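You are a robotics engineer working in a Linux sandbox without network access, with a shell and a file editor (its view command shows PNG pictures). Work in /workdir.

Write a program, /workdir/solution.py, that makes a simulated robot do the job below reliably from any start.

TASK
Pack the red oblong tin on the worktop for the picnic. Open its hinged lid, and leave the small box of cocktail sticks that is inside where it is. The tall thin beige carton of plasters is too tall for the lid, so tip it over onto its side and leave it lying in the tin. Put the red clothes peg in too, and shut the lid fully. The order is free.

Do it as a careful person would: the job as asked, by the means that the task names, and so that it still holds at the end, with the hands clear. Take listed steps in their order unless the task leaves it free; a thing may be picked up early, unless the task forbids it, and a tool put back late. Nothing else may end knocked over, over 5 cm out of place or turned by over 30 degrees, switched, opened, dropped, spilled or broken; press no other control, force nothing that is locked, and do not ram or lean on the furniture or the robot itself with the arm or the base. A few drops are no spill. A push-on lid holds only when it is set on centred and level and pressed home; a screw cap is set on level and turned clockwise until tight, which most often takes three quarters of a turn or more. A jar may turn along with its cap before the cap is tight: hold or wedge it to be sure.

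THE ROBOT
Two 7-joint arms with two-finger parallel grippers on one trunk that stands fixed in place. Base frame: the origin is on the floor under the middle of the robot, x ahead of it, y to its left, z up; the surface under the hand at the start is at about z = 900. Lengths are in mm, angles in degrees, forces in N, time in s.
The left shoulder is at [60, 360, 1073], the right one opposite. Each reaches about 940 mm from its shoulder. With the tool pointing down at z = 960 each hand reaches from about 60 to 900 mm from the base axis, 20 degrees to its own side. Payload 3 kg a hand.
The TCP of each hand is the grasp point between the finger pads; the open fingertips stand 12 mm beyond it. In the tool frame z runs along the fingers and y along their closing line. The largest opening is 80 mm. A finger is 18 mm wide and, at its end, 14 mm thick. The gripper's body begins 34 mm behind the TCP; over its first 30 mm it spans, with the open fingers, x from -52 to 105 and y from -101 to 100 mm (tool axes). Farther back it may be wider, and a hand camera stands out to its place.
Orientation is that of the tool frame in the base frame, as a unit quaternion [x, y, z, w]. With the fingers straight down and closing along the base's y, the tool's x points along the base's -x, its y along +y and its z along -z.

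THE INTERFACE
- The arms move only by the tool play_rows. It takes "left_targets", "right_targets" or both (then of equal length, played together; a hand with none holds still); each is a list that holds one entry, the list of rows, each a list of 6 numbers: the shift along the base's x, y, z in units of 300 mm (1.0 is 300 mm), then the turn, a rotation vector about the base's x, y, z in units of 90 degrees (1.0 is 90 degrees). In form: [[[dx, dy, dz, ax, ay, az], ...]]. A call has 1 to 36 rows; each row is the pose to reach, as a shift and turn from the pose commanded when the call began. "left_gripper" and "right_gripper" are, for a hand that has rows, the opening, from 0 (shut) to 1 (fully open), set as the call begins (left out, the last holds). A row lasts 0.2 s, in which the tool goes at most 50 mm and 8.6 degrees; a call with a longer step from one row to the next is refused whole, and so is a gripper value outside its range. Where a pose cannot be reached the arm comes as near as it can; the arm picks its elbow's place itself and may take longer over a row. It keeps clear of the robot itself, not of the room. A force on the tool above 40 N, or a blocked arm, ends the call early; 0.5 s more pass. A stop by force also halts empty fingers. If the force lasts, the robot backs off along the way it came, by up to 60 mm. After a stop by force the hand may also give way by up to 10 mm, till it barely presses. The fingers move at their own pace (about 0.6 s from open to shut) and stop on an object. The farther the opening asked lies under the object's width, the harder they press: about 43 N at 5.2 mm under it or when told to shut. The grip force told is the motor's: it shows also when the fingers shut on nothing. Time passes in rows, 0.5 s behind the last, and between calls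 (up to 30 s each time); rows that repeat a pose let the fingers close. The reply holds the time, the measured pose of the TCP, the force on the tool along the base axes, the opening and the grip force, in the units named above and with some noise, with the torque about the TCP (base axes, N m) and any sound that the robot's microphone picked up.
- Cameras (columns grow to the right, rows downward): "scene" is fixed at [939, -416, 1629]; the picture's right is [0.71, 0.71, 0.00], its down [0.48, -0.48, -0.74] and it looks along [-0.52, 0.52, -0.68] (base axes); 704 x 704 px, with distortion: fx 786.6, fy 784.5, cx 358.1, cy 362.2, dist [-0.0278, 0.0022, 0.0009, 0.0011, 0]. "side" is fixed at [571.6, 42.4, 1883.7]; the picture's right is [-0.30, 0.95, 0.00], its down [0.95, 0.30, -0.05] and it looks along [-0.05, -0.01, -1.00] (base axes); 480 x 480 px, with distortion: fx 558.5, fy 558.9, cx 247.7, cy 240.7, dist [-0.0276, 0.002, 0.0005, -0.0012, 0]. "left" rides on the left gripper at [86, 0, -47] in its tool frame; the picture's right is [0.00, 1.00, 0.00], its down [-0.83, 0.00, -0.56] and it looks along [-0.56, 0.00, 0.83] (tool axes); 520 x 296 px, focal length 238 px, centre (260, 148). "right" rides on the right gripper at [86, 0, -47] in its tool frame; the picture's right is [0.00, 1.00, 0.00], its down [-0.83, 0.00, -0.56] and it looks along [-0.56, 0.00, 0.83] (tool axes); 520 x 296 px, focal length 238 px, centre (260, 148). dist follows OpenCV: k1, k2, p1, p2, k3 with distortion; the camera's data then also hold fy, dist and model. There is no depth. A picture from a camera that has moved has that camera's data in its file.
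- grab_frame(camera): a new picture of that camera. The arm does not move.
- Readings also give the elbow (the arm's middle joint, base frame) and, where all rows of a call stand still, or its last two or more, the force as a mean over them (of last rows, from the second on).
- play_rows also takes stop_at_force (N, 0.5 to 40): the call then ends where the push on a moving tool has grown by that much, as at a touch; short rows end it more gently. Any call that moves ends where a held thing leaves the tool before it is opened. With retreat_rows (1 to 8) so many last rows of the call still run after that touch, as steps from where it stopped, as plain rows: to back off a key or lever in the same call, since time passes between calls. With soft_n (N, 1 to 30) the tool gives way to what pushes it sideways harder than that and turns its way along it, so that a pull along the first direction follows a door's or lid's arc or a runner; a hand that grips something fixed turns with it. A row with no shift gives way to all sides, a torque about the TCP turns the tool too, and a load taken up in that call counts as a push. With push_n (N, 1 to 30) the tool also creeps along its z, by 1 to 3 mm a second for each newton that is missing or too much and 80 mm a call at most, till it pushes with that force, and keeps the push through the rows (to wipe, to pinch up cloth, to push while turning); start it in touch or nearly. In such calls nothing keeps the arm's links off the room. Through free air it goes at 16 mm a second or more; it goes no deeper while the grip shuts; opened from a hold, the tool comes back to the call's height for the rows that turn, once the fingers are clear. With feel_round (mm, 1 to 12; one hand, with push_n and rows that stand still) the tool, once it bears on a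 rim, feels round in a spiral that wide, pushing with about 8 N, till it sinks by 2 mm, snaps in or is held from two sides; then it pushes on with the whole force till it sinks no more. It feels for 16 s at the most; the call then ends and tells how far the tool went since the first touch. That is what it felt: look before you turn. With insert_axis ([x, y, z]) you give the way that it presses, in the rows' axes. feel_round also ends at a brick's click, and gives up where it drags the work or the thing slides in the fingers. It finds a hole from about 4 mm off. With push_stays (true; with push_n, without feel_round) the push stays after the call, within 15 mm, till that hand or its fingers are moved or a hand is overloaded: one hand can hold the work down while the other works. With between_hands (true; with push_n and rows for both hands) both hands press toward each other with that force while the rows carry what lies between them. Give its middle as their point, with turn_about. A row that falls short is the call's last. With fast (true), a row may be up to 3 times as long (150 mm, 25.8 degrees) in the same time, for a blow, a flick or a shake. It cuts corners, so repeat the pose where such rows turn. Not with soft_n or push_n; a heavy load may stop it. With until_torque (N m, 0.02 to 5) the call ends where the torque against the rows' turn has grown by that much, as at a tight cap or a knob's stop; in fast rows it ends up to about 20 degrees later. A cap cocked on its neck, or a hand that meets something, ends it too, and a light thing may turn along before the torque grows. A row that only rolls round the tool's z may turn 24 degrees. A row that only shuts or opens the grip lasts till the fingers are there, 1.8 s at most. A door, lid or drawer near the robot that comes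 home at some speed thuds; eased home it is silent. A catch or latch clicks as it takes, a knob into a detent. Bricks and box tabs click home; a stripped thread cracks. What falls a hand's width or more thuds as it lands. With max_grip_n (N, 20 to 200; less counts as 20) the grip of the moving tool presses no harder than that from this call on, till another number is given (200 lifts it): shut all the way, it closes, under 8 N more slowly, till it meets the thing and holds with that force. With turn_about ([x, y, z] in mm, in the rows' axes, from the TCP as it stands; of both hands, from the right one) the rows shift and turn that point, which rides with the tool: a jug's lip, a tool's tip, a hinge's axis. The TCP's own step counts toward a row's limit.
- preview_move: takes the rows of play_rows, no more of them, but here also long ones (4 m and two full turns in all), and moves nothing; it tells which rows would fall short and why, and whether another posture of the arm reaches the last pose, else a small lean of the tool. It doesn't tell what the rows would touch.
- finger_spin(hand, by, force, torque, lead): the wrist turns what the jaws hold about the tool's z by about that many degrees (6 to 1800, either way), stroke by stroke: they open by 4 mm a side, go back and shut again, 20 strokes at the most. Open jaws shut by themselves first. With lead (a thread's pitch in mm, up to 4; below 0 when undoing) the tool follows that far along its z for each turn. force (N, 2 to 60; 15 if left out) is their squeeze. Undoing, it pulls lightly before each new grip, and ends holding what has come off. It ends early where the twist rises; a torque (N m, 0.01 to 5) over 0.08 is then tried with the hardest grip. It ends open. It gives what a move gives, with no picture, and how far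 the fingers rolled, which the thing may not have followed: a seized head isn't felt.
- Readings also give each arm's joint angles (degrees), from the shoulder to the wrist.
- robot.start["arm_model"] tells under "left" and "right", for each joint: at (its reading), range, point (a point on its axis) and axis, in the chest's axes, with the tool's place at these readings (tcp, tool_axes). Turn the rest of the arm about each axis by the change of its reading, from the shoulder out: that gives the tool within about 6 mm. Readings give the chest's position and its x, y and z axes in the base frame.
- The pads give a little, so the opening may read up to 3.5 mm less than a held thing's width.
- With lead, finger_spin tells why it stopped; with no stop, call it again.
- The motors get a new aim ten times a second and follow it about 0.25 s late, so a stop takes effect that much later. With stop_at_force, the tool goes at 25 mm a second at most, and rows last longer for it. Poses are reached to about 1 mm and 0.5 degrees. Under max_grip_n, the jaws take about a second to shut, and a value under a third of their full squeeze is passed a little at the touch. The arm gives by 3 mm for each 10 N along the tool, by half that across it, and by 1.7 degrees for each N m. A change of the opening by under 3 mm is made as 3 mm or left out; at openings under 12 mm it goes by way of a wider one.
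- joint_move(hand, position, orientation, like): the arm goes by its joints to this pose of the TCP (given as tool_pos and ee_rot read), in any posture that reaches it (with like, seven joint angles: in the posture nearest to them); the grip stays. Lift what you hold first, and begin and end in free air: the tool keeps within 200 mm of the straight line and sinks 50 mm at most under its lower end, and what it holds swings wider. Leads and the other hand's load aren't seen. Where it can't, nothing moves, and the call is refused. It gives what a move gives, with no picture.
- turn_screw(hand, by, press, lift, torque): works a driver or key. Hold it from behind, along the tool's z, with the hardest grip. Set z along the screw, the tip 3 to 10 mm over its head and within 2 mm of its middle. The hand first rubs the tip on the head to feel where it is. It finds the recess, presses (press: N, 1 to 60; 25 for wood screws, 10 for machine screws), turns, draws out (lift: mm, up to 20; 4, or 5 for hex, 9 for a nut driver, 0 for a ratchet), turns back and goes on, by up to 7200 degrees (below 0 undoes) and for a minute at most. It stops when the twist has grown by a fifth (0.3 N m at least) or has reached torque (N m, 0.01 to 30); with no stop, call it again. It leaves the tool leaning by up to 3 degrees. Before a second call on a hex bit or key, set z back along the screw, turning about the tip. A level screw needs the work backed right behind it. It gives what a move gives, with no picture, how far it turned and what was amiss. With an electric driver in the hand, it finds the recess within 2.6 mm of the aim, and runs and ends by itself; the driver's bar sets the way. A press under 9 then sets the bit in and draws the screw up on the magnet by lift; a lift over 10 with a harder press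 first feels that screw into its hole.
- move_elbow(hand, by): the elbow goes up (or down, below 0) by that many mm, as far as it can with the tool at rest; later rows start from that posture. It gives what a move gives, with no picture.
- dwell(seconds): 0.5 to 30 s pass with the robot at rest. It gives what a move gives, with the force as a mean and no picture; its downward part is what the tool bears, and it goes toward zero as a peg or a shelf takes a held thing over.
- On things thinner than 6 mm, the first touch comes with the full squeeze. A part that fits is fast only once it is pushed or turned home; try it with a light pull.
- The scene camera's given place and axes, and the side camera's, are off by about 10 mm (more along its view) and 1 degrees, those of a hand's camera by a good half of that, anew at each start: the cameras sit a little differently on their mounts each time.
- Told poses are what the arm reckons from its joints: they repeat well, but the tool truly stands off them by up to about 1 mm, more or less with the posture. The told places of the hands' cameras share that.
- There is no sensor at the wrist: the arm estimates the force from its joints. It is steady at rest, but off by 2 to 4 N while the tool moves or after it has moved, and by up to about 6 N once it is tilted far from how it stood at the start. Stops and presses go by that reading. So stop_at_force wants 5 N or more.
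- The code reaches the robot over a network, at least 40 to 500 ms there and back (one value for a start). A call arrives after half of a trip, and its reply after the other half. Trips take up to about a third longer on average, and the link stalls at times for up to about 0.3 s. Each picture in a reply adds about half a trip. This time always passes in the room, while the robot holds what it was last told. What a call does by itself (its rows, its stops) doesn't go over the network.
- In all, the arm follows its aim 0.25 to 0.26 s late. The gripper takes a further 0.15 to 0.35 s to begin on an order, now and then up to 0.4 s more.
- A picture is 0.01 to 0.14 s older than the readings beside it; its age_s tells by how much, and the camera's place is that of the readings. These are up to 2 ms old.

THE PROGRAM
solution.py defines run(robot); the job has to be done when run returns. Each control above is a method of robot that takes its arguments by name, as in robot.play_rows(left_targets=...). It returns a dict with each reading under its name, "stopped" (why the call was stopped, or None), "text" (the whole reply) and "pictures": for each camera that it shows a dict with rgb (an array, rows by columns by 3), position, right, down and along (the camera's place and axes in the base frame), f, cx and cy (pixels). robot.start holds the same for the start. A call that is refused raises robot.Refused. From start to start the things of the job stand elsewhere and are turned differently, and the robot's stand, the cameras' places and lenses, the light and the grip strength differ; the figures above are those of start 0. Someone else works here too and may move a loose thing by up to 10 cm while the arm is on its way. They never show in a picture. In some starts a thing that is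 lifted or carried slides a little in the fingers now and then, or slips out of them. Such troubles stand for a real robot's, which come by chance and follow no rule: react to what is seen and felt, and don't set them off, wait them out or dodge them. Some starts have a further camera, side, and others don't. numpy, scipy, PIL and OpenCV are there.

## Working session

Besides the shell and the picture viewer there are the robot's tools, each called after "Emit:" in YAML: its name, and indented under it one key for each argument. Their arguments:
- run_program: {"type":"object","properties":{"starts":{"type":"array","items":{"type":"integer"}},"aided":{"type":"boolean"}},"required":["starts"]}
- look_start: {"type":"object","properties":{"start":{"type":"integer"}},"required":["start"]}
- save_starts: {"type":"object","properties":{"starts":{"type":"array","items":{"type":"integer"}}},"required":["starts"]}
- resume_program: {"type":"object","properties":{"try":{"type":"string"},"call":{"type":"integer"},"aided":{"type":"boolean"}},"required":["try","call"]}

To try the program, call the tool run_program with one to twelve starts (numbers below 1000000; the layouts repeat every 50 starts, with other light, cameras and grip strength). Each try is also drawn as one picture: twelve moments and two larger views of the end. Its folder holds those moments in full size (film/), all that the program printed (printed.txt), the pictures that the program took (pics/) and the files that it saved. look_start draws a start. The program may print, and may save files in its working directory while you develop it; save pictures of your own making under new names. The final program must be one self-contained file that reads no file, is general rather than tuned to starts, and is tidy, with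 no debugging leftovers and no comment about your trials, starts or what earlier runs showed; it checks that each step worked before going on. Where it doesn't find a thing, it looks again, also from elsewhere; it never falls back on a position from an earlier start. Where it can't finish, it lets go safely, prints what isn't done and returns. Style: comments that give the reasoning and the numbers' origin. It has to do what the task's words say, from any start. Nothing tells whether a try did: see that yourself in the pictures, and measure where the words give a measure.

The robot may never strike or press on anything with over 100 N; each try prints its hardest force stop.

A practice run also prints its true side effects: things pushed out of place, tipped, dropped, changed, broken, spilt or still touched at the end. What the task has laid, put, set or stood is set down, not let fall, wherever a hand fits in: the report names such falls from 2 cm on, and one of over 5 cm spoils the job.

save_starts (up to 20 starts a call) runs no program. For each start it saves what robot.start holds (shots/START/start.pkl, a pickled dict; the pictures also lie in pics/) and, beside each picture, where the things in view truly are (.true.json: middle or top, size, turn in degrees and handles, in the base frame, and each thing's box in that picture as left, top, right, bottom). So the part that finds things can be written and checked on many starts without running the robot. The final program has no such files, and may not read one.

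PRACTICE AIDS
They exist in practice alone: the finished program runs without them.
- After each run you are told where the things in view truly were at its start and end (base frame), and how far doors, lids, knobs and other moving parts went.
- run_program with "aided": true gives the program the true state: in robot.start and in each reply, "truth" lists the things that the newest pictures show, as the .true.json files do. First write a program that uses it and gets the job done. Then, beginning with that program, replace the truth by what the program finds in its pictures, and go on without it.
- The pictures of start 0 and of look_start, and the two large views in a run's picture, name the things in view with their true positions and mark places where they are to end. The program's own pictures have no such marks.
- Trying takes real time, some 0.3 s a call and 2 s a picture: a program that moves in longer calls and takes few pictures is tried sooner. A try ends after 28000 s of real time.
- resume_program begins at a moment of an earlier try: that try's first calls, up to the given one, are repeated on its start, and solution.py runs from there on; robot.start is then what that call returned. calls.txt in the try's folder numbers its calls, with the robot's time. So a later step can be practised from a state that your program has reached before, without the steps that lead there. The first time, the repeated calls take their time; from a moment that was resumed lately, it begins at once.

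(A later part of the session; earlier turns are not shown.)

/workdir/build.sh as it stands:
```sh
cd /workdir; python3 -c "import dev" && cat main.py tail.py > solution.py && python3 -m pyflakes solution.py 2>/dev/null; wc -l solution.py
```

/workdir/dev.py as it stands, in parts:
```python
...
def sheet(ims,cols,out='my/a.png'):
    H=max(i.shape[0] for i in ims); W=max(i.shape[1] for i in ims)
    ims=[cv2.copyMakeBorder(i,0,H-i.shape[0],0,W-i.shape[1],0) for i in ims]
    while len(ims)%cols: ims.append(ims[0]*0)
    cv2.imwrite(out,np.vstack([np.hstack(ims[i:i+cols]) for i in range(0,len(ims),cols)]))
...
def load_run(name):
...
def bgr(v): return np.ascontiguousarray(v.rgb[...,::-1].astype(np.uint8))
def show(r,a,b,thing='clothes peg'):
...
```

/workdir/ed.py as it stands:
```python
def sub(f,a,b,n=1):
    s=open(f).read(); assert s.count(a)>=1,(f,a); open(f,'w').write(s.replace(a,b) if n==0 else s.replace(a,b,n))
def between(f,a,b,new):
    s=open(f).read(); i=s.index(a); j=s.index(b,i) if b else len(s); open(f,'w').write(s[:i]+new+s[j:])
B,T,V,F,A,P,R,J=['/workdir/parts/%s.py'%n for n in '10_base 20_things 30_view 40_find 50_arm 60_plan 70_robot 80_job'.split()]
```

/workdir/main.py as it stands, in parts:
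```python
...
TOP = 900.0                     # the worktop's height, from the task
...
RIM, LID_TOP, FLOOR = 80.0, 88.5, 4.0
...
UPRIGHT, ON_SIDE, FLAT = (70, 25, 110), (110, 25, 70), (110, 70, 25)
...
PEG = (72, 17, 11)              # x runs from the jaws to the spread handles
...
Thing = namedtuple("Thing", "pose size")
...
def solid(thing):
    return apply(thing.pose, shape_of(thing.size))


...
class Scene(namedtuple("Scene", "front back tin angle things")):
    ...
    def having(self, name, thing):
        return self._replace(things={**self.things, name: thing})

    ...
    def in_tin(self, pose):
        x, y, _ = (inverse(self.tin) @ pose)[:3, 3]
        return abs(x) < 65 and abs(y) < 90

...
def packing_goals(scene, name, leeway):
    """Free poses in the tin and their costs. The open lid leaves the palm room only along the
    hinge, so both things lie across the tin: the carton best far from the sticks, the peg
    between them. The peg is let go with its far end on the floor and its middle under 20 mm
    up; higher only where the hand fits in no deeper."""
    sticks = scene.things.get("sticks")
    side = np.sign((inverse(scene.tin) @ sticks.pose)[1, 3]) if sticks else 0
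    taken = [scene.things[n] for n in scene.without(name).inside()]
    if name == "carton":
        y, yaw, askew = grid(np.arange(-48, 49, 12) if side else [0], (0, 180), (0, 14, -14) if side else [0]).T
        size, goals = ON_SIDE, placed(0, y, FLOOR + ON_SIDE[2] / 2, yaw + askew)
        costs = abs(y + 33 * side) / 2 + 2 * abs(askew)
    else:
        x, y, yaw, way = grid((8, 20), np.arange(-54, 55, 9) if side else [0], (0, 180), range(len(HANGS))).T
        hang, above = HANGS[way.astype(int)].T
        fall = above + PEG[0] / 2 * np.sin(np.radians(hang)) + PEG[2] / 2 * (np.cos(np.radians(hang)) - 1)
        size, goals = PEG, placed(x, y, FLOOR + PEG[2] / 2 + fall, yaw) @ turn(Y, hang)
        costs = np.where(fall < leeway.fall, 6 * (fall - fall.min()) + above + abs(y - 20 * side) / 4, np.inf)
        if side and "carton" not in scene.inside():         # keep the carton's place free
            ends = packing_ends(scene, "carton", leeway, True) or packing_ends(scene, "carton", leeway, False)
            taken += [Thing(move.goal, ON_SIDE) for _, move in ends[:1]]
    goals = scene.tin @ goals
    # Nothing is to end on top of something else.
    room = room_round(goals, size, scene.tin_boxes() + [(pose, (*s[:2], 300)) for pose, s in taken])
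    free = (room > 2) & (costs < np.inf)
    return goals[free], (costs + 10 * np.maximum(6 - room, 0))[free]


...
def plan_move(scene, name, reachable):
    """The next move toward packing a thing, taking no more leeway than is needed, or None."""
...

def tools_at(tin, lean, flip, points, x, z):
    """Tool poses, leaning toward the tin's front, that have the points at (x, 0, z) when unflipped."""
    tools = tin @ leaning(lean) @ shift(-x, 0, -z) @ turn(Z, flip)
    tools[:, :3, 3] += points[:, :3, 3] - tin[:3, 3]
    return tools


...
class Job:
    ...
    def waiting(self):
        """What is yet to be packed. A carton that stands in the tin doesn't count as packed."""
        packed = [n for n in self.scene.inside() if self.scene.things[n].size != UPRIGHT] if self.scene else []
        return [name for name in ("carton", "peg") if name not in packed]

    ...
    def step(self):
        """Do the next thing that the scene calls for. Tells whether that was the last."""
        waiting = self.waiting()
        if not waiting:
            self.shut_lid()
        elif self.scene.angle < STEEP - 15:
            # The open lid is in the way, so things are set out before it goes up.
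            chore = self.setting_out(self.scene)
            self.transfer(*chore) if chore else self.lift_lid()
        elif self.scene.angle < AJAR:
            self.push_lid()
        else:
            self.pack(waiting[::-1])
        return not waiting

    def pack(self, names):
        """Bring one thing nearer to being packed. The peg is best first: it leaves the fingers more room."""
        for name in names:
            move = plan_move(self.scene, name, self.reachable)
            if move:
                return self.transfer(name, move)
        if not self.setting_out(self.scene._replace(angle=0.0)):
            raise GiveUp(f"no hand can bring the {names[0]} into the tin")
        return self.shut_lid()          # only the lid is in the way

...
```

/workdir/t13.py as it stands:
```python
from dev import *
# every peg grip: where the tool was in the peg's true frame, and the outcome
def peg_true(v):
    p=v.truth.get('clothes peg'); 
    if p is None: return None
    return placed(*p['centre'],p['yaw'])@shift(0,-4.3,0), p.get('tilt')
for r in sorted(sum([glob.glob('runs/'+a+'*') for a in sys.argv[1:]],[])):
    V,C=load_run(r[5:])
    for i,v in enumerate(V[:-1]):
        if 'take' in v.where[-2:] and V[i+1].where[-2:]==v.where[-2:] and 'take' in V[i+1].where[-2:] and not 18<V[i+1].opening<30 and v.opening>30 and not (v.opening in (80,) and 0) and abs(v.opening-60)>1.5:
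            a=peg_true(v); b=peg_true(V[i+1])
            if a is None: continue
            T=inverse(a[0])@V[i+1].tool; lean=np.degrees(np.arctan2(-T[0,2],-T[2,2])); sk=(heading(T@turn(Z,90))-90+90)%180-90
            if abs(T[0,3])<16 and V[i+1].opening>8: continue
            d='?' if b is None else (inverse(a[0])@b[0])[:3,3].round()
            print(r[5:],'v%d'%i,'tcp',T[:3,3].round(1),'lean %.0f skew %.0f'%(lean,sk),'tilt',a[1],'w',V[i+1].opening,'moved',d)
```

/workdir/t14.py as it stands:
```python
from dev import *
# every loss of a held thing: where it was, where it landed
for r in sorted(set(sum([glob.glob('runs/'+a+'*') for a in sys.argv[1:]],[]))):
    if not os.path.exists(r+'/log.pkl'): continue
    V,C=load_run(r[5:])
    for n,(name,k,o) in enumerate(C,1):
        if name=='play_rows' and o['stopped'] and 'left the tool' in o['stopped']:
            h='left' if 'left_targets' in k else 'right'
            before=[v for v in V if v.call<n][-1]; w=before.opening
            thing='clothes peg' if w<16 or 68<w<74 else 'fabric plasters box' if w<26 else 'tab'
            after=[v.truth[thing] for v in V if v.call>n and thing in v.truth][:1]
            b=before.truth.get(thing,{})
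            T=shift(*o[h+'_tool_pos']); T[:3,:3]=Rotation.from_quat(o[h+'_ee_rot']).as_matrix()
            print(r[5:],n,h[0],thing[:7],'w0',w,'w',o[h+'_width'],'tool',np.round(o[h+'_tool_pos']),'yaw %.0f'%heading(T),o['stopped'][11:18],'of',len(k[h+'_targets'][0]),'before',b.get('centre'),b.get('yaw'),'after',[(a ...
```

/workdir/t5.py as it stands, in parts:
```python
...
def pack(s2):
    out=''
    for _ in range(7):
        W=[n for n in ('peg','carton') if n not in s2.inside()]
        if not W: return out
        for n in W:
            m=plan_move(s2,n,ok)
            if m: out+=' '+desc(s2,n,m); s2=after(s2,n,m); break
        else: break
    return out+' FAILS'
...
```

```bash
cd /workdir; python3 - <<'E'
from ed import *
sub(P,"abs(y - 20 * side) / 4","abs(y - (20 + above) * side) / 4")
sub(P,"def tools_at(",'''def carton_first(scene):
    """The peg is best packed first, since the fingers that hold it need more room than the carton
    does. But where it can't be lowered to the floor, it might bounce into the carton's place."""
    def plan(state, name):
        return plan_move(state, name, lambda *_: True)

    peg = plan(scene, "peg")
    dropped = peg and solid(Thing(peg.goal, PEG))[:, 2].min() > TOP + FLOOR + 5
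    carton = dropped and plan(scene, "carton")
    return bool(carton and scene.in_tin(carton.goal) and plan(scene.having("carton", Thing(carton.goal, ON_SIDE)), "peg"))


def tools_at(''')
sub(J,"self.pack(waiting[::-1])","self.pack(waiting if len(waiting) == 1 or carton_first(self.scene) else waiting[::-1])")
sub(J,"Bring one thing nearer to being packed. The peg is best first: it leaves the fingers more room.","Bring the first thing that can be moved nearer to being packed.")
sub('t5.py',"        for n in W:\n","        if len(W)==2 and carton_first(s2): W=W[::-1]\n        for n in W:\n")
E
python3 t5.py 3 10; sh build.sh
```

```text
3 (698 -178 67) cl10 pr60!2 r0/0 r-10/0 r0/0 | Pr34@27!1 Cr23@-12 28s
10 (682 -53 15) cr10 pl12 r-10/0 r-10/0 l-10/0 | Cl0@24 Pr34@-27 | Cl0@36 Pr34@-27 64s
1394 solution.py
```

Emit:
run_program:
  starts: [5,6,10,22,30,38,1,16,2,37]
  aided: true

```text
start 5: the program ran to its end; ended at 261 s after 114 calls; force stops 0; side effects: clothes peg was let fall 2 cm into its place; picture: runs/017_start5/film.png
truly, at the start (base frame, mm): crackers tin lid middle [589.0, 23.0, 985.0], turned to -0.0 degrees (shut 0.0, open 105.0); fabric plasters box middle [711.0, 309.0, 955.0], turned 14.0 degrees; clothes peg middle [600.0, -167.0, 905.0], turned 140.0 degrees; crackers tin middle [590.0, 23.0, 940.0], turned -81.0 degrees; clothes peg jaw middle [606.0, -161.0, 905.0], turned to -0.0 degrees (shut 0.0, open 17.0)
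truly, at the end (base frame, mm): crackers tin lid middle [587.0, 22.0, 985.0], turned to -0.0 degrees (shut 0.0, open 105.0); fabric plasters box middle [580.0, 57.0, 939.0], turned 57.0 degrees; clothes peg middle [576.0, 9.0, 909.0], turned 6.0 degrees; crackers tin middle [587.0, 22.0, 940.0], turned -82.0 degrees
truly, parts that move: crackers tin lid turns from 0 (shut) to 105 (open) degrees: -0 at the start, -0 to 105 on the way, -0 at the end; clothes peg jaw turns from 0 (shut) to 17 (open) degrees: -0 at the start, -0 to -0 on the way, -0 at the end; coffee mill crank turns from 0 (shut) to 360 (open) degrees: 0 at the start, 0 to 0 on the way, 0 at the end; coffee mill drawer slides from 0 (shut) to 75 (open) mm: -0 at the start, -0 to -0 on the way, -0 at the end; egg boiler switch turns from 0 (shut) to 30 (open) degrees: -0 at the start, -0 to -0 on the way, -0 at the end; baking drawer slides from 0 (shut) to 380 (open) mm: 0 at the start, 0 to 0 on the way, 0 at the end; milk frother button slides from 0 (shut) to 3 (open) mm: -0 at the start, -0 to -0 on the way, -0 at the end; linen top drawer slides from 0 (shut) to 380 (open) mm: 0 at the start, 0 to 0 on the way, 0 at the end

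start 6: the program ran to its end; ended at 584 s after 235 calls; force stops 0; side effects: none; picture: runs/017_start6/film.png
truly, at the start (base frame, mm): crackers tin lid middle [707.0, 174.0, 985.0], turned to -0.0 degrees (shut 0.0, open 105.0); fabric plasters box middle [670.0, 381.0, 955.0], turned 44.0 degrees; clothes peg middle [710.0, -153.0, 905.0], turned -157.0 degrees; crackers tin middle [707.0, 175.0, 940.0], turned 6.0 degrees; clothes peg jaw middle [707.0, -145.0, 905.0], turned to -0.0 degrees (shut 0.0, open 17.0)
truly, at the end (base frame, mm): crackers tin lid middle [707.0, 171.0, 985.0], turned to -0.0 degrees (shut 0.0, open 105.0); fabric plasters box middle [673.0, 167.0, 939.0], turned 127.0 degrees; clothes peg middle [726.0, 161.0, 906.0], turned 96.0 degrees; crackers tin middle [707.0, 171.0, 940.0], turned 6.0 degrees
truly, parts that move: crackers tin lid turns from 0 (shut) to 105 (open) degrees: -0 at the start, -0 to 104.4 on the way, -0 at the end; clothes peg jaw turns from 0 (shut) to 17 (open) degrees: -0 at the start, -0 to -0 on the way, -0 at the end; linen top drawer slides from 0 (shut) to 380 (open) mm: 0 at the start, 0 to 0 on the way, 0 at the end; egg boiler switch turns from 0 (shut) to 30 (open) degrees: -0 at the start, -0 to -0 on the way, -0 at the end; baking drawer slides from 0 (shut) to 380 (open) mm: 0 at the start, 0 to 0 on the way, 0 at the end; milk frother button slides from 0 (shut) to 3 (open) mm: -0 at the start, -0 to -0 on the way, -0 at the end; coffee mill drawer slides from 0 (shut) to 75 (open) mm: -0 at the start, -0 to -0 on the way, -0 at the end; tub drawer slides from 0 (shut) to 380 (open) mm: 0 at the start, 0 to 0 on the way, 0 at the end
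Looking again: the right hand met something or lost what it held.
Looking again: the peg isn't in the fingers as it should be.
Looking again: the right hand met something or lost what it held.

start 10: the program ran to its end; ended at 364 s after 135 calls; force stops 0; side effects: clothes peg was let fall 3 cm into its place; picture: runs/017_start10/film.png
truly, at the start (base frame, mm): crackers tin lid middle [683.0, -53.0, 985.0], turned to -0.0 degrees (shut 0.0, open 105.0); fabric plasters box middle [573.0, 234.0, 955.0], turned -129.0 degrees; clothes peg middle [543.0, -160.0, 905.0], turned 142.0 degrees; crackers tin middle [682.0, -53.0, 940.0], turned 105.0 degrees; clothes peg jaw middle [549.0, -153.0, 905.0], turned to -0.0 degrees (shut 0.0, open 17.0)
truly, at the end (base frame, mm): crackers tin lid middle [685.0, -52.0, 985.0], turned to -0.0 degrees (shut 0.0, open 105.0); fabric plasters box middle [677.0, -28.0, 939.0], turned 59.0 degrees; clothes peg middle [711.0, -59.0, 915.0], turned -168.0 degrees; crackers tin middle [684.0, -52.0, 940.0], turned 104.0 degrees
truly, parts that move: crackers tin lid turns from 0 (shut) to 105 (open) degrees: -0 at the start, -0 to 105 on the way, -0 at the end; clothes peg jaw turns from 0 (shut) to 17 (open) degrees: -0 at the start, -0 to -0 on the way, -0 at the end; coffee mill drawer slides from 0 (shut) to 75 (open) mm: -0 at the start, -0 to -0 on the way, -0 at the end; egg boiler switch turns from 0 (shut) to 30 (open) degrees: -0 at the start, -0 to -0 on the way, -0 at the end; linen top drawer slides from 0 (shut) to 380 (open) mm: 0 at the start, 0 to 0 on the way, 0 at the end; baking drawer slides from 0 (shut) to 380 (open) mm: 0 at the start, 0 to 0 on the way, 0 at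 the end; tub drawer slides from 0 (shut) to 380 (open) mm: 0 at the start, 0 to 0 on the way, 0 at the end

start 22: the program ran to its end; ended at 858 s after 305 calls; force stops 0; side effects: none; picture: runs/017_start22/film.png
truly, at the start (base frame, mm): crackers tin lid middle [653.0, -21.0, 985.0], turned to -0.0 degrees (shut 0.0, open 105.0); fabric plasters box middle [628.0, 132.0, 955.0], turned 111.0 degrees; clothes peg middle [753.0, -444.0, 905.0], turned 115.0 degrees; crackers tin middle [653.0, -20.0, 940.0], turned -32.0 degrees
truly, at the end (base frame, mm): crackers tin lid middle [647.0, -31.0, 985.0], turned to -0.0 degrees (shut 0.0, open 105.0); fabric plasters box middle [617.0, -14.0, 939.0], turned 86.0 degrees; clothes peg middle [654.0, -49.0, 909.0], turned 61.0 degrees; crackers tin middle [647.0, -31.0, 940.0], turned -31.0 degrees
truly, parts that move: crackers tin lid turns from 0 (shut) to 105 (open) degrees: -0 at the start, -0 to 105 on the way, -0 at the end; coffee mill crank turns from 0 (shut) to 360 (open) degrees: 0 at the start, 0 to 0 on the way, 0 at the end; clothes peg jaw turns from 0 (shut) to 17 (open) degrees: -0 at the start, -0 to -0 on the way, -0 at the end; citrus press lever turns from -75 (shut) to 0 (open) degrees: -75 at the start, -75 to -75 on the way, -75 at the end; egg boiler switch turns from 0 (shut) to 30 (open) degrees: -0 at the start, -0 to -0 on the way, -0 at the end; linen top drawer slides from 0 (shut) to 380 (open) mm: 0 at the start, 0 to 0 on the way, 0 at the end; coffee mill drawer slides from 0 (shut) to 75 (open) mm: -0 at the start, -0 to -0 on the way, -0 at the end; linen second drawer slides from 0 (shut) to 380 (open) mm: 0 at the start, 0 to 0 on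 the way, 0 at the end
Looking again: the right hand met something or lost what it held.
Looking again: the carton isn't where it was.

start 30: the program ran to its end; ended at 505 s after 186 calls; force stops 1, the hardest at 40 N; side effects: clothes peg was let fall 2 cm into its place; picture: runs/017_start30/film.png
truly, at the start (base frame, mm): crackers tin lid middle [669.0, -67.0, 985.0], turned to -0.0 degrees (shut 0.0, open 105.0); fabric plasters box middle [636.0, 353.0, 955.0], turned -100.0 degrees; clothes peg middle [559.0, -74.0, 905.0], turned -94.0 degrees; crackers tin middle [668.0, -67.0, 940.0], turned 79.0 degrees; clothes peg jaw middle [551.0, -73.0, 905.0], turned to -0.0 degrees (shut 0.0, open 17.0)
truly, at the end (base frame, mm): crackers tin lid middle [676.0, -70.0, 985.0], turned to -0.0 degrees (shut 0.0, open 105.0); fabric plasters box middle [666.0, -102.0, 939.0], turned -160.0 degrees; clothes peg middle [701.0, -57.0, 909.0], turned 166.0 degrees; crackers tin middle [675.0, -70.0, 940.0], turned 79.0 degrees
truly, parts that move: crackers tin lid turns from 0 (shut) to 105 (open) degrees: -0 at the start, -0 to 103.2 on the way, -0 at the end; clothes peg jaw turns from 0 (shut) to 17 (open) degrees: -0 at the start, -0 to -0 on the way, -0 at the end; coffee mill drawer slides from 0 (shut) to 75 (open) mm: -0 at the start, -0 to -0 on the way, -0 at the end; egg boiler switch turns from 0 (shut) to 30 (open) degrees: -0 at the start, -0 to -0 on the way, -0 at the end; linen top drawer slides from 0 (shut) to 380 (open) mm: 0 at the start, 0 to 0 on the way, 0 at the end; baking drawer slides from 0 (shut) to 380 (open) mm: 0 at the start, 0 to 0 on the way, 0 at the end; linen second drawer slides from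 0 (shut) to 380 (open) mm: 0 at the start, 0 to 0 on the way, 0 at the end; coffee mill crank turns from 0 (shut) to 360 (open) degrees: 0 at the start, 0 to 0 on the way, 0 at the end
Looking again: the carton isn't where it was.

start 38: the program ran to its end; ended at 364 s after 134 calls; force stops 0; side effects: none; picture: runs/017_start38/film.png
truly, at the start (base frame, mm): crackers tin lid middle [690.0, 12.0, 985.0], turned to -0.0 degrees (shut 0.0, open 105.0); fabric plasters box middle [581.0, 183.0, 955.0], turned -52.0 degrees; clothes peg middle [774.0, -163.0, 905.0], turned 45.0 degrees; crackers tin middle [689.0, 12.0, 940.0], turned 109.0 degrees; clothes peg jaw middle [779.0, -170.0, 905.0], turned to -0.0 degrees (shut 0.0, open 17.0)
truly, at the end (base frame, mm): crackers tin lid middle [691.0, 14.0, 985.0], turned to -0.0 degrees (shut 0.0, open 105.0); fabric plasters box middle [690.0, 13.0, 939.0], turned 83.0 degrees; clothes peg middle [703.0, -8.0, 909.0], turned 20.0 degrees; crackers tin middle [691.0, 13.0, 940.0], turned 108.0 degrees
truly, parts that move: crackers tin lid turns from 0 (shut) to 105 (open) degrees: -0 at the start, -0 to 105 on the way, -0 at the end; clothes peg jaw turns from 0 (shut) to 17 (open) degrees: -0 at the start, -0 to -0 on the way, -0 at the end; egg boiler switch turns from 0 (shut) to 30 (open) degrees: -0 at the start, -0 to -0 on the way, -0 at the end; linen top drawer slides from 0 (shut) to 380 (open) mm: 0 at the start, 0 to 0 on the way, 0 at the end; baking drawer slides from 0 (shut) to 380 (open) mm: 0 at the start, 0 to 0 on the way, 0 at the end; coffee mill drawer slides from 0 (shut) to 75 (open) mm: -0 at the start, -0 to -0 on the way, -0 at the end; milk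 frother button slides from 0 (shut) to 3 (open) mm: -0 at the start, -0 to -0 on the way, -0 at the end

start 1: the program ran to its end; ended at 403 s after 165 calls; force stops 0; side effects: none; picture: runs/017_start1/film.png
truly, at the start (base frame, mm): crackers tin lid middle [702.0, 23.0, 985.0], turned to -0.0 degrees (shut 0.0, open 105.0); fabric plasters box middle [697.0, 380.0, 955.0], turned -98.0 degrees; clothes peg middle [740.0, -244.0, 905.0], turned 20.0 degrees; crackers tin middle [703.0, 23.0, 940.0], turned -85.0 degrees
truly, at the end (base frame, mm): crackers tin lid middle [700.0, 22.0, 985.0], turned to -0.0 degrees (shut 0.0, open 105.0); fabric plasters box middle [698.0, 58.0, 939.0], turned 54.0 degrees; clothes peg middle [695.0, 3.0, 909.0], turned -170.0 degrees; crackers tin middle [701.0, 22.0, 940.0], turned -85.0 degrees
truly, parts that move: crackers tin lid turns from 0 (shut) to 105 (open) degrees: -0 at the start, -0 to 105 on the way, -0 at the end; coffee mill crank turns from 0 (shut) to 360 (open) degrees: 0 at the start, 0 to 0 on the way, 0 at the end; coffee mill drawer slides from 0 (shut) to 75 (open) mm: -0 at the start, -0 to -0 on the way, -0 at the end; clothes peg jaw turns from 0 (shut) to 17 (open) degrees: -0 at the start, -0 to -0 on the way, -0 at the end; egg boiler switch turns from 0 (shut) to 30 (open) degrees: -0 at the start, -0 to -0 on the way, -0 at the end; linen top drawer slides from 0 (shut) to 380 (open) mm: 0 at the start, 0 to 0 on the way, 0 at the end; baking drawer slides from 0 (shut) to 380 (open) mm: 0 at the start, 0 to 0 on the way, 0 at the end; milk frother button slides from 0 (shut) to 3 (open) mm: -0 at the start, -0 to -0 on the way, -0 at the end
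Looking again: the peg isn't in the fingers as it should be.

start 16: the program ran to its end; ended at 304 s after 127 calls; force stops 0; side effects: none; picture: runs/017_start16/film.png
truly, at the start (base frame, mm): crackers tin lid middle [682.0, -40.0, 985.0], turned to -0.0 degrees (shut 0.0, open 105.0); fabric plasters box middle [704.0, 130.0, 955.0], turned 96.0 degrees; clothes peg middle [697.0, -217.0, 905.0], turned 179.0 degrees; crackers tin middle [682.0, -39.0, 940.0], turned -32.0 degrees; clothes peg jaw middle [698.0, -209.0, 905.0], turned to -0.0 degrees (shut 0.0, open 17.0)
truly, at the end (base frame, mm): crackers tin lid middle [681.0, -40.0, 985.0], turned to -0.0 degrees (shut 0.0, open 105.0); fabric plasters box middle [651.0, -22.0, 939.0], turned 89.0 degrees; clothes peg middle [698.0, -55.0, 909.0], turned -119.0 degrees; crackers tin middle [682.0, -40.0, 940.0], turned -32.0 degrees
truly, parts that move: crackers tin lid turns from 0 (shut) to 105 (open) degrees: -0 at the start, -0 to 104.1 on the way, -0 at the end; clothes peg jaw turns from 0 (shut) to 17 (open) degrees: -0 at the start, -0 to -0 on the way, -0 at the end; linen top drawer slides from 0 (shut) to 380 (open) mm: 0 at the start, 0 to 0 on the way, 0 at the end; egg boiler switch turns from 0 (shut) to 30 (open) degrees: -0 at the start, -0 to -0 on the way, -0 at the end; tub drawer slides from 0 (shut) to 380 (open) mm: 0 at the start, 0 to 0 on the way, 0 at the end; coffee mill crank turns from 0 (shut) to 360 (open) degrees: 0 at the start, 0 to 0 on the way, 0 at the end; coffee mill drawer slides from 0 (shut) to 75 (open) mm: -0 at the start, -0 to -0 on the way, -0 at the end

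start 2: the program ran to its end; ended at 290 s after 133 calls; force stops 0; side effects: none; picture: runs/017_start2/film.png
truly, at the start (base frame, mm): crackers tin lid middle [626.0, -15.0, 985.0], turned to -0.0 degrees (shut 0.0, open 105.0); fabric plasters box middle [649.0, 372.0, 955.0], turned -113.0 degrees; clothes peg middle [618.0, -165.0, 905.0], turned -28.0 degrees; crackers tin middle [626.0, -14.0, 940.0], turned -6.0 degrees; clothes peg jaw middle [613.0, -172.0, 905.0], turned to -0.0 degrees (shut 0.0, open 17.0)
truly, at the end (base frame, mm): crackers tin lid middle [625.0, -18.0, 985.0], turned to -0.0 degrees (shut 0.0, open 105.0); fabric plasters box middle [589.0, -14.0, 939.0], turned 99.0 degrees; clothes peg middle [647.0, -23.0, 909.0], turned -94.0 degrees; crackers tin middle [625.0, -17.0, 940.0], turned -6.0 degrees
truly, parts that move: crackers tin lid turns from 0 (shut) to 105 (open) degrees: -0 at the start, -0 to 105 on the way, -0 at the end; clothes peg jaw turns from 0 (shut) to 17 (open) degrees: -0 at the start, -0 to -0 on the way, -0 at the end; coffee mill drawer slides from 0 (shut) to 75 (open) mm: -0 at the start, -0 to -0 on the way, -0 at the end; egg boiler switch turns from 0 (shut) to 30 (open) degrees: -0 at the start, -0 to -0 on the way, -0 at the end; baking drawer slides from 0 (shut) to 380 (open) mm: 0 at the start, 0 to 0 on the way, 0 at the end; milk frother button slides from 0 (shut) to 3 (open) mm: -0 at the start, -0 to -0 on the way, -0 at the end; linen top drawer slides from 0 (shut) to 380 (open) mm: 0 at the start, 0 to 0 on the way, 0 at the end

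start 37: the program ran to its end; ended at 376 s after 161 calls; force stops 1, the hardest at 40 N; side effects: clothes peg was let fall 2 cm into its place; picture: runs/017_start37/film.png
truly, at the start (base frame, mm): crackers tin lid middle [594.0, -114.0, 985.0], turned to -0.0 degrees (shut 0.0, open 105.0); fabric plasters box middle [695.0, 148.0, 955.0], turned -108.0 degrees; clothes peg middle [719.0, -309.0, 905.0], turned 109.0 degrees; crackers tin middle [594.0, -114.0, 940.0], turned -138.0 degrees; clothes peg jaw middle [727.0, -308.0, 905.0], turned to -0.0 degrees (shut 0.0, open 17.0)
truly, at the end (base frame, mm): crackers tin lid middle [591.0, -110.0, 985.0], turned to -0.0 degrees (shut 0.0, open 105.0); fabric plasters box middle [619.0, -87.0, 939.0], turned 145.0 degrees; crackers tin top [592.0, -110.0, 904.0], turned -138.0 degrees; clothes peg middle [572.0, -117.0, 909.0], turned 130.0 degrees; crackers tin middle [592.0, -110.0, 940.0], turned -138.0 degrees
truly, parts that move: crackers tin lid turns from 0 (shut) to 105 (open) degrees: -0 at the start, -0 to 104.3 on the way, -0 at the end; clothes peg jaw turns from 0 (shut) to 17 (open) degrees: -0 at the start, -0 to -0 on the way, -0 at the end; coffee mill drawer slides from 0 (shut) to 75 (open) mm: -0 at the start, -0 to -0 on the way, -0 at the end; egg boiler switch turns from 0 (shut) to 30 (open) degrees: -0 at the start, -0 to -0 on the way, -0 at the end; linen top drawer slides from 0 (shut) to 380 (open) mm: 0 at the start, 0 to 0 on the way, 0 at the end; baking drawer slides from 0 (shut) to 380 (open) mm: 0 at the start, 0 to 0 on the way, 0 at the end
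Looking again: the peg isn't in the fingers as it should be.
```

```bash
cd /workdir; for s in 6 22 30 37 1; do echo == $s; grep -E "move|MISHAP|call|short|gape|inside|width" runs/017_start$s/log.txt | grep -vE "width (24|12|10|71)\.|put short [01]\.|lid short 0|push short [01]|inside.* 0\.[0-3]" | cut -c1-150; done; python3 t14.py 017 | cut -c1-220
```

```text
== 6
   71 v7 move carton left (631.0 -320.0 935.0|106.1 p90.0) 5.00 (602.7 -291.7 955.0|135.0 p30.0)
  112 v12 move peg right (721.0 0.0 905.5|22.5 p-0.0) 11.00 (700.7 -8.4 912.0|22.5 p-0.0)
  124 v14 width 11.00 12
  126 v15 width 11.00 12
  126 v15 call 52 STOP {}
  130 v15 MISHAP the right hand met something or lost what it held
  165 v23 move peg left (676.0 40.0 905.5|45.0 p-0.0) 26.00 (671.8 35.8 914.4|-135.0 p20.0)
  209 v25 width 0.00 12
  216 v25 MISHAP the peg isn't in the fingers as it should be
  289 v33 move peg left (676.0 40.0 905.5|45.0 p-0.0) 26.00 (671.8 35.8 914.4|-135.0 p20.0)
  350 v39 lid short 1.02 27.80 None
  370 v41 inside sticks (770.1 178.0 916.5|96.4 p-0.0)h25 0.85 (0.1 62.9 16.5|-179.6 p-0.0)
  370 v41 move peg left (726.2 165.4 928.7|96.0 p34.0) 0 (728.2 146.6 952.6|-84.0 p-8.0)
  408 v46 inside peg (726.0 160.2 909.5|96.7 p-0.0)h11 0.70 (13.7 17.2 9.5|-179.6 p-0.0)
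  415 v46 move carton right (671.7 168.0 939.0|96.3 p-0.0) 10.00 (671.7 168.0 959.0|-83.7 p20.0)
  430 v49 call 176 STOP {}
  435 v49 MISHAP the right hand met something or lost what it held
  515 v58 move carton right (671.9 168.1 939.0|95.9 p-0.0) 10.00 (671.9 168.1 959.0|-84.1 p20.0)
  553 v63 inside carton (668.0 166.0 939.0|101.7 p-0.0)h70 0.62 (1.1 -39.5 39.0|-174.5 p-0.0)
  572 v64 call 231  {'heard': 'click'}
  577 v64 shut short 0.97 None
  577 v64 call 232 STOP {}
  578 v64 gape 0.52 [-0.60 -0.50 1.60] STOP
== 22
   79 v7 move carton left (581.0 200.0 935.0|135.0 p-90.0) 5.00 (609.3 171.7 955.0|135.0 p-30.0)
  124 v12 move peg right (671.0 -200.0 905.5|135.0 p-0.0) 30.00 (675.2 -204.2 912.0|135.0 p-0.0)
  141 v15 width 11.80 12
  148 v16 width 11.80 12
  158 v17 move peg right (626.0 -160.0 905.5|112.5 p-0.0) 8.00 (628.3 -165.5 914.4|112.5 p-20.0)
  244 v25 inside sticks (703.8 -59.2 916.5|57.7 p-0.0)h25 0.77 (0.3 63.7 16.5|179.7 p-0.0)
  254 v25 move peg right (660.9 -41.5 928.7|58.0 p34.0) 0 (650.9 -57.5 952.6|-122.0 p-8.0)
  297 v30 inside peg (659.9 -46.3 909.5|59.6 p-0.0)h11 0.68 (13.5 19.2 9.5|-178.4 p-0.0)
  297 v30 move carton right (626.0 200.0 935.0|67.5 p-0.0) 5.00 (626.0 200.0 955.0|-112.5 p10.0)
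  327 v33 call 130 STOP {}
  332 v33 MISHAP the right hand met something or lost what it held
  411 v42 move carton left (671.0 120.0 955.0|-112.5 p-90.0) 0.00 (673.5 126.0 995.0|67.5 p45.0)
  447 v44 width 68.60 70
  450 v45 width 68.60 70
  466 v46 width 69.00 70
  469 v46 call 171  {'heard': 'thud'}
  512 v48 shut short 1.24 None
  512 v48 call 183 STOP {'heard': 'click'}
  513 v48 gape 1.02 [-1.20 0.70 0.70] STOP
  515 v48 move carton left (671.0 -200.0 935.0|173.6 p90.0) 10.00 (634.0 -215.3 955.0|22.5 p-75.0)
  528 v49 MISHAP the carton isn't where it was
  606 v57 move carton left (671.0 120.0 955.0|-45.0 p-90.0) 10.00 (666.4 124.6 995.0|-45.0 p-75.0)
  620 v59 width 68.80 70
  622 v60 width 68.80 70
  642 v61 width 68.80 70
  670 v62 move carton right (581.0 -160.0 935.0|-96.4 p90.0) 10.00 (596.3 -197.0 955.0|112.5 p-75.0)
  744 v68 lid short 1.38 27.80 None
  774 v70 move carton right (616.8 -12.8 939.0|59.4 p-0.0) 0.00 (616.8 -12.8 959.0|-120.6 p0.0)
  821 v75 inside carton (615.9 -13.5 939.0|59.5 p-0.0)h70 0.71 (1.1 -36.5 39.0|-179.9 p-0.0)
  844 v76 call 301  {'heard': 'click'}
  849 v76 shut short 0.84 None
  849 v76 call 302 STOP {}
  851 v76 gape 0.85 [0.00 0.90 1.60] STOP
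== 30
   82 v8 move carton left (677.0 120.0 935.0|-45.0 p-90.0) 5.00 (648.7 148.3 955.0|-45.0 p-60.0)
   86 v9 MISHAP the carton isn't where it was
  170 v18 move carton left (677.0 120.0 935.0|-45.0 p-90.0) 5.00 (648.7 148.3 955.0|-45.0 p-60.0)
  208 v23 move peg left (632.0 280.0 905.5|180.0 p-0.0) 65.00 (632.0 280.0 914.4|90.0 p20.0)
  298 v31 inside sticks (684.3 -5.0 916.5|168.7 p-0.0)h25 0.91 (-0.1 63.9 16.5|-179.9 p-0.0)
  320 v31 move peg left (632.0 280.0 905.5|0.0 p-0.0) 3.00 (626.0 280.0 912.0|180.0 p0.0)
  328 v32 call 118 STOP {'stops so far': '1, the hardest at 40 N'}
  375 v36 move carton right (664.6 -102.9 939.0|168.6 p-0.0) 23.00 (699.9 -110.1 959.0|168.6 p-10.0)
  405 v40 call 147 STOP {'stops so far': '1, the hardest at 40 N'}
  410 v40 put short 7.96 STOP
  421 v41 inside carton (663.2 -103.3 939.0|168.4 p-0.0)h70 0.65 (-3.0 -33.6 39.0|-179.3 p-0.0)
  421 v41 move peg right (698.5 -49.0 943.5|167.7 p20.0) 0 (722.1 -54.2 962.1|167.7 p-6.0)
  476 v46 inside peg (703.6 -51.5 909.5|166.6 p-0.0)h11 0.59 (23.8 22.9 9.5|178.0 p-0.0)
  492 v47 call 182  {'heard': 'click', 'stops so far': '1, the hardest at 40 N'}
  497 v47 shut short 0.80 None
  497 v47 call 183 STOP {'stops so far': '1, the hardest at 40 N'}
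  498 v47 gape 2.02 [-1.50 -1.30 0.00] STOP
== 37
   69 v7 move carton left (683.0 40.0 935.0|61.1 p90.0) 0.00 (683.0 80.0 955.0|90.0 p45.0)
  109 v12 move peg right (638.0 200.0 905.5|-157.5 p-0.0) 26.00 (643.5 202.3 914.4|-157.5 p20.0)
  118 v13 call 47 STOP {'stops so far': '1, the hardest at 40 N'}
  119 v14 width 18.20 12
  126 v14 MISHAP the peg isn't in the fingers as it should be
  194 v22 move peg right (638.0 200.0 905.5|-157.5 p-0.0) 8.00 (643.5 202.3 914.4|-157.5 p20.0)
  216 v26 width 11.50 12
  246 v28 lid short 1.16 27.80 None
  265 v30 inside sticks (545.1 -153.9 916.5|133.1 p-0.0)h25 0.78 (-0.7 64.6 16.5|0.9 p-0.0)
  272 v30 move peg left (573.8 -116.1 928.7|132.2 p34.0) 0 (586.5 -130.1 952.6|132.2 p8.0)
  307 v35 inside peg (576.1 -115.9 909.5|129.5 p-0.0)h11 0.65 (7.0 15.2 9.5|-2.4 p-0.0)
  307 v35 move carton left (618.9 -86.9 939.0|131.8 p-0.0) 0.00 (618.9 -86.9 959.0|131.8 p-0.0)
  344 v40 inside carton (618.5 -88.3 939.0|131.9 p-0.0)h70 0.89 (-0.4 -35.1 39.0|0.0 p-0.0)
  364 v41 call 157  {'heard': 'click', 'stops so far': '1, the hardest at 40 N'}
  369 v41 shut short 1.22 None
  369 v41 call 158 STOP {'stops so far': '1, the hardest at 40 N'}
  370 v41 gape 1.22 [1.10 1.30 2.30] STOP
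== 1
   76 v8 move carton left (679.0 200.0 935.0|-45.0 p-90.0) 10.00 (650.7 228.3 955.0|-45.0 p-75.0)
  119 v13 move peg right (679.0 -160.0 905.5|67.5 p-0.0) 11.00 (670.6 -180.3 912.0|-112.5 p0.0)
  191 v21 inside sticks (707.4 -42.9 916.5|9.8 p-0.0)h25 0.68 (-0.4 65.8 16.5|-175.4 p-0.0)
  197 v21 move peg right (694.7 3.9 928.7|5.2 p34.0) 0 (675.9 2.2 952.6|-174.8 p-8.0)
  209 v23 width 0.00 10
  215 v23 MISHAP the peg isn't in the fingers as it should be
  284 v32 move peg left (694.4 4.2 928.7|-174.9 p34.0) 0 (713.2 5.9 952.6|-174.9 p8.0)
  338 v37 inside peg (694.6 8.0 909.5|-169.7 p-0.0)h11 0.72 (7.5 13.7 9.5|5.2 p-0.0)
  338 v37 move carton left (697.6 58.2 939.0|-174.9 p-0.0) 0.00 (697.6 58.2 959.0|-174.9 p-0.0)
  357 v41 call 148 STOP {}
  374 v42 inside carton (697.1 58.5 939.0|5.1 p-0.0)h70 0.83 (0.5 -35.9 39.0|-180.0 p-0.0)
  390 v43 call 161  {'heard': 'click'}
  396 v43 shut short 0.32 None
  396 v43 call 162 STOP {}
  397 v43 gape 1.31 [0.40 0.40 2.00] STOP
017_start22 130 r fabric  w0 24.4 w 7.8 tool [ 580.  200. 1055.] yaw -42 row 4 ( of 7 before [581.0, 199.0, 954.0] -74.0 after [([618.0, 237.0, 912.0], 46.0, 90)]
017_start6 52 r clothes w0 11.0 w 0.0 tool [ 685. -124.  932.] yaw -123 row 9 ( of 20 before [710.0, -154.0, 925.0] -158.0 after [([680.0, -153.0, 902.0], -131.0, 90)]
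017_start6 176 r fabric  w0 24.4 w 12.5 tool [ 646. -146. 1050.] yaw -59 row 8 ( of 20 before [631.0, -320.0, 955.0] -131.0 after [([651.0, -205.0, 935.0], -139.0, 90)]
```

```bash
cd /workdir; python3 t13.py 017 | cut -c1-150; python3 -c "
from dev import *
show('017_start37',43,50);show('017_start30',114,121);show('017_start30',145,150,'crackers tin');show('017_start1',84,90);show('017_start1',146,150,'crackers tin')"
```

```text
017_start1 v14 tcp [-20.2  -0.9   8.8] lean -0 skew -0 tilt 0 w 10.8 moved [-0.  0.  1.]
017_start1 v22 tcp [-26.1  -1.4  11.6] lean -26 skew 1 tilt 0 w 0.0 moved [22. 53.  0.]
017_start1 v33 tcp [-29.8  -1.5  11. ] lean -26 skew -0 tilt 0 w 10.2 moved [ 1. -1.  1.]
017_start10 v26 tcp [-29.9   0.1  10.5] lean -26 skew -0 tilt 0 w 10.1 moved [0. 0. 1.]
017_start16 v21 tcp [-30.1  -0.7  11.3] lean -26 skew -0 tilt 0 w 10.4 moved [-0. -1.  1.]
017_start2 v21 tcp [-29.7  -1.1  11.1] lean -26 skew 0 tilt 0 w 10.2 moved [ 0. -1.  1.]
017_start22 v26 tcp [-26.4  -0.2  10.9] lean -26 skew 1 tilt 0 w 10.6 moved [0. 0. 1.]
017_start22 v43 tcp [228.6 221.2  10.7] lean 13 skew 77 tilt 0 w 68.6 moved [0. 0. 0.]
017_start22 v58 tcp [191.7  70.6  10.6] lean 15 skew 1 tilt 0 w 68.8 moved [-0.  0.  0.]
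017_start30 v42 tcp [-29.4   1.2  11.9] lean -26 skew 0 tilt 0 w 10.3 moved [0. 1. 1.]
017_start37 v31 tcp [-28.7   1.   10. ] lean -26 skew 0 tilt 0 w 10.3 moved [0. 1. 1.]
017_start38 v21 tcp [-29.4   0.4  11.1] lean -26 skew -1 tilt 0 w 10.2 moved [ 0. -0.  0.]
017_start5 v16 tcp [-26.8   1.6  11.2] lean -26 skew -0 tilt 0 w 10.7 moved [-1.  1.  1.]
017_start6 v13 tcp [-21.6   0.6   8.2] lean 0 skew -0 tilt 0 w 11.0 moved [0. 1. 1.]
017_start6 v24 tcp [-1.8  4.8 13.2] lean -16 skew 39 tilt 90 w 0.0 moved [66.  8.  0.]
017_start6 v42 tcp [-27.3   3.   13.6] lean -26 skew 4 tilt 90 w 10.7 moved [-0.  1.  0.]
017_start37
  43 r 14 0.7699999999999999 t 113.1 [706.7, -300.2, 1075.3] F [-0.7, 3.3, 2.0] w 61.9  
  44 r 3 0.7699999999999999 t 114.3 [706.0, -300.7, 980.4] F [-0.6, 2.7, 1.5] w 61.9  
  45 look v13 [([719.0, -309.0, 905.0], 109.0, 0)]
  46 r 15 stop t 118.2 [726.7, -314.1, 915.2] F [-1.3, 4.1, 4.4] w 62.2  
  47 r 8 max_ 0.0 t 119.4 [726.0, -314.9, 915.0] F [-0.2, 2.9, 2.9] w 18.2 row 1 (right hand): the force on the tool passed  
  48 look v14 [([712.0, -310.0, 905.0], 146.0, 0)]
  49 r 8 max_ 0.7699999999999999 t 122.0 [726.0, -314.5, 915.0] F [0.3, 2.7, 1.6] w 61.4  
  50 r 14 stop t 125.5 [706.8, -300.8, 980.6] F [-1.1, 2.0, 1.0] w 61.4  
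017_start30
  114 l 20 0.5 t 325.3 [636.1, 281.5, 1076.5] F [0.7, 1.6, 0.0] w 40.0  
  115 l 1 0.5 t 326.3 [637.3, 281.0, 1075.1] F [1.1, 1.9, 0.8] w 40.0  
  116 l 3 0.5 t 327.7 [637.4, 280.0, 981.5] F [1.3, 1.5, 0.5] w 40.0  
  117 look v32 [([632.0, 276.0, 905.0], -180.0, 0)]
  118 l 14 stop t 332.1 [637.3, 281.2, 912.4] F [-0.3, 0.9, -1.4] w 40.0 row 14 (left hand): the force on the tool passed  
  119 l 8 max_ 0.0 t 336.3 [637.2, 281.2, 912.4] F [0.3, 0.7, -2.2] w 12.6  
  120 look v33 [([632.0, 276.0, 906.0], -180.0, 0)]
  121 l 4 stop t 338.3 [637.5, 281.1, 932.0] F [1.4, -0.2, -1.6] w 12.6  
017_start30
  145 r 4 t 405.1 [700.3, -110.2, 1050.7] F [-1.3, 2.4, -0.9] w 24.3  
  146 look v40 [([671.0, -68.0, 940.0], 79.0, 0)]
  147 r 19 stop t 410.2 [700.1, -109.7, 966.8] F [-0.7, 0.0, -1.3] w 24.3 row 19 (right hand): the force on the tool change 
  148 r 8 max_ 0.42874999999999996 t 413.0 [700.0, -109.6, 967.0] F [-1.4, 0.7, -0.6] w 34.2  
  149 r 15 stop t 416.8 [712.1, -112.7, 1035.2] F [1.1, 0.0, -1.2] w 34.4  
  150 r 1 t 418.2 [712.4, -112.8, 1075.6] F [-0.9, 1.6, -2.4] w 34.4  
017_start1
  84 l 18 1.0 t 197.0 [419.6, 500.7, 1249.6] F [1.2, 0.2, -0.8] w 80.0  
  86 r 11 0.45 t 200.1 [656.9, -214.0, 1074.4] F [0.2, 0.0, -1.4] w 36.0  
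  87 r 3 0.45 t 201.4 [658.1, -215.6, 977.2] F [0.0, -1.5, -1.2] w 36.0  
  88 look v22 [([674.0, -158.0, 905.0], 67.0, 0)]
  89 r 15 stop t 205.3 [668.9, -184.0, 915.5] F [-1.2, -1.9, -2.4] w 36.0  
  90 r 8 max_ 0.0 t 209.1 [668.9, -183.9, 915.5] F [-1.4, -1.8, -2.5] w 0.0  
017_start1
  146 l 13 t 356.9 [697.2, 57.9, 1050.0] F [0.8, 1.6, -0.1] w 24.5  
  147 look v41 [([700.0, 23.0, 940.0], -85.0, 0)]
  148 l 19 stop t 362.0 [698.5, 58.4, 959.7] F [0.1, 0.0, 1.5] w 24.5 row 19 (left hand): the force on the tool changed 
  149 l 8 max_ 0.43125 t 364.4 [698.5, 58.4, 959.7] F [0.2, -0.1, 1.0] w 34.4  
  150 l 15 stop t 368.0 [698.2, 57.8, 1029.4] F [0.4, 0.4, -1.2] w 34.4  
```

```bash
cd /workdir; sed -n '/^  411/,/^  700/p' runs/017_start22/log.txt | cut -c1-170; python3 -c "
from dev import *
show('017_start22',160,175,'fabric plasters box')
V,C=load_run('017_start22')
sheet([bgr(V[i]) for i in (44,45,46,47,60,61)],2)"
```

```text
  411 v42 tin (650.1 -25.2 900.0|-122.0 p-0.0) 100.55 0.67
  411 v42 inside carton (650.9 38.5 939.0|147.9 p-0.0)h70 0.22 (-54.5 -32.9 39.0|-90.1 p-0.0)
  411 v42 carton (617.2 236.7 912.5|135.8 p-0.0)h25 0.77
  411 v42 move carton left (671.0 120.0 955.0|-112.5 p-90.0) 0.00 (673.5 126.0 995.0|67.5 p45.0)
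  439 v43 carton (617.2 236.4 912.5|135.8 p-0.0)h25 0.85 (617.3 236.4 912.5|135.8 p-0.0)h25 0.85
  447 v44 width 68.60 70
  450 v45 width 68.60 70
  466 v46 width 69.00 70
  469 v46 put short 1.46 None
  469 v46 call 171  {'heard': 'thud'}
  475 v47 carton (675.2 116.0 955.0|-23.7 p-0.0)h110 0.49 (633.7 191.0 955.0|35.1 p-0.0)h110 0.38
  475 v47 lid left 10.00 0.00
  495 v48 tin (649.1 -28.2 900.0|-119.9 p-0.0) 102.05 0.50
  512 v48 shut short 1.24 None
  512 v48 call 183 STOP {'heard': 'click'}
  513 v48 gape 1.02 [-1.20 0.70 0.70] STOP
  515 v48 move carton left (671.0 -200.0 935.0|173.6 p90.0) 10.00 (634.0 -215.3 955.0|22.5 p-75.0)
  528 v49 carton (676.5 120.5 955.0|-18.8 p-0.0)h110 0.25 (619.1 125.7 955.0|155.0 p-0.0)h110 0.39
  528 v49 MISHAP the carton isn't where it was
  570 v57 tin (648.8 -28.6 900.0|-120.3 p-0.0) 0.00 0.59
  570 v57 carton (675.4 120.5 912.5|62.9 p-0.0)h25 0.74
  570 v57 lettering [0.23 0.03]
  606 v57 move carton left (671.0 120.0 955.0|-45.0 p-90.0) 10.00 (666.4 124.6 995.0|-45.0 p-75.0)
  612 v58 carton (674.2 119.2 912.5|62.4 p-0.0)h25 0.71 (675.9 122.2 912.5|62.1 p-0.0)h25 0.61
  620 v59 width 68.80 70
  622 v60 width 68.80 70
  642 v61 width 68.80 70
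  645 v61 put short 0.85 None
  652 v62 carton (668.8 119.2 955.0|45.8 p-0.0)h110 0.83 (660.4 146.7 955.0|45.0 p-0.0)h110 0.35
  670 v62 move carton right (581.0 -160.0 935.0|-96.4 p90.0) 10.00 (596.3 -197.0 955.0|112.5 p-75.0)
  677 v63 carton (668.8 120.2 955.0|45.0 p-0.0)h110 0.71 (670.0 121.4 955.0|45.0 p-0.0)h110 0.71
  686 v64 width 24.40 25
  688 v65 width 24.40 25
  702 v66 width 24.40 25
  704 v66 put short 1.42 None
  711 v67 carton (580.5 -160.0 935.0|-67.5 p-0.0)h70 0.72 (580.4 -160.0 935.0|112.5 p-0.0)h70 0.72
  719 v67 lid left -10.00 0.00
  726 v68 tin (648.3 -25.6 900.0|-120.0 p-0.0) 0.00 0.48
  744 v68 lid short 1.38 27.80 None
  753 v68 lid right 10.00 180.00
  757 v69 tin (648.3 -30.6 900.0|-120.3 p-0.0) 70.40 0.61
  767 v69 push short 0.59 None
  774 v70 tin (647.8 -31.1 900.0|-120.6 p-0.0) 104.90 0.59
  774 v70 move carton right (616.8 -12.8 939.0|59.4 p-0.0) 0.00 (616.8 -12.8 959.0|-120.6 p0.0)
  780 v71 carton (580.5 -161.0 935.0|-68.0 p-0.0)h70 0.69 (575.9 -149.5 935.0|112.0 p-0.0)h70 0.57
  789 v72 width 24.40 25
  792 v73 width 24.40 25
  802 v74 width 24.40 25
  802 v74 tin (647.8 -30.1 900.0|-120.6 p-0.0) 101.90 0.54
  808 v74 put short 0.34 None
  821 v75 tin (647.8 -31.1 900.0|-120.6 p-0.0) 104.30 0.57
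  821 v75 inside carton (615.9 -13.5 939.0|59.5 p-0.0)h70 0.71 (1.1 -36.5 39.0|-179.9 p-0.0)
  827 v75 lid left 20.00 0.00
  831 v76 tin (647.8 -31.6 900.0|-120.3 p-0.0) 104.90 0.47
  844 v76 call 301  {'heard': 'click'}
  849 v76 shut short 0.84 None
  849 v76 call 302 STOP {}
  851 v76 gape 0.85 [0.00 0.90 1.60] STOP
  858 v76 cpu 225.54
017_start22
  160 l 15 stop t 444.0 [588.6, 264.0, 919.4] F [0.5, 1.7, 0.8] w 80.0  
  161 l 8 max_ 0.0 t 447.1 [588.6, 264.2, 919.5] F [0.7, 1.5, 0.7] w 68.6  
  162 look v44 [([618.0, 237.0, 913.0], 46.0, 90)]
  163 l 4 stop t 449.6 [588.5, 264.5, 938.8] F [1.4, 2.5, -2.4] w 68.6  
  164 look v45 [([618.0, 237.0, 932.0], 46.0, 90)]
  165 l 5 t 452.8 [588.2, 264.4, 1013.9] F [-1.0, 2.2, -2.4] w 69.0  
  166 l 20 t 457.8 [617.8, 217.0, 1014.3] F [0.2, 2.9, -1.1] w 69.0  
  167 l 20 t 462.8 [651.6, 160.8, 1014.5] F [0.0, 1.4, -0.6] w 69.0  
  168 l 12 t 466.1 [673.1, 126.2, 1014.2] F [-0.6, -1.1, -1.4] w 69.0  
  169 look v46 [([660.0, 91.0, 983.0], 165.0, 148)]
  170 l 5 stop t 468.6 [674.1, 125.4, 995.4] F [0.7, 0.0, -0.2] w 69.0  
  171 l 8 max_ 0.9875 t 471.4 [674.1, 125.4, 995.6] F [0.7, 0.2, 0.3] w 79.0  thud
  172 l 15 stop t 475.3 [693.9, 171.1, 1045.5] F [0.6, -0.2, -0.6] w 79.0  
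  173 look v47 [([676.0, 121.0, 912.0], 153.0, 90)]
```

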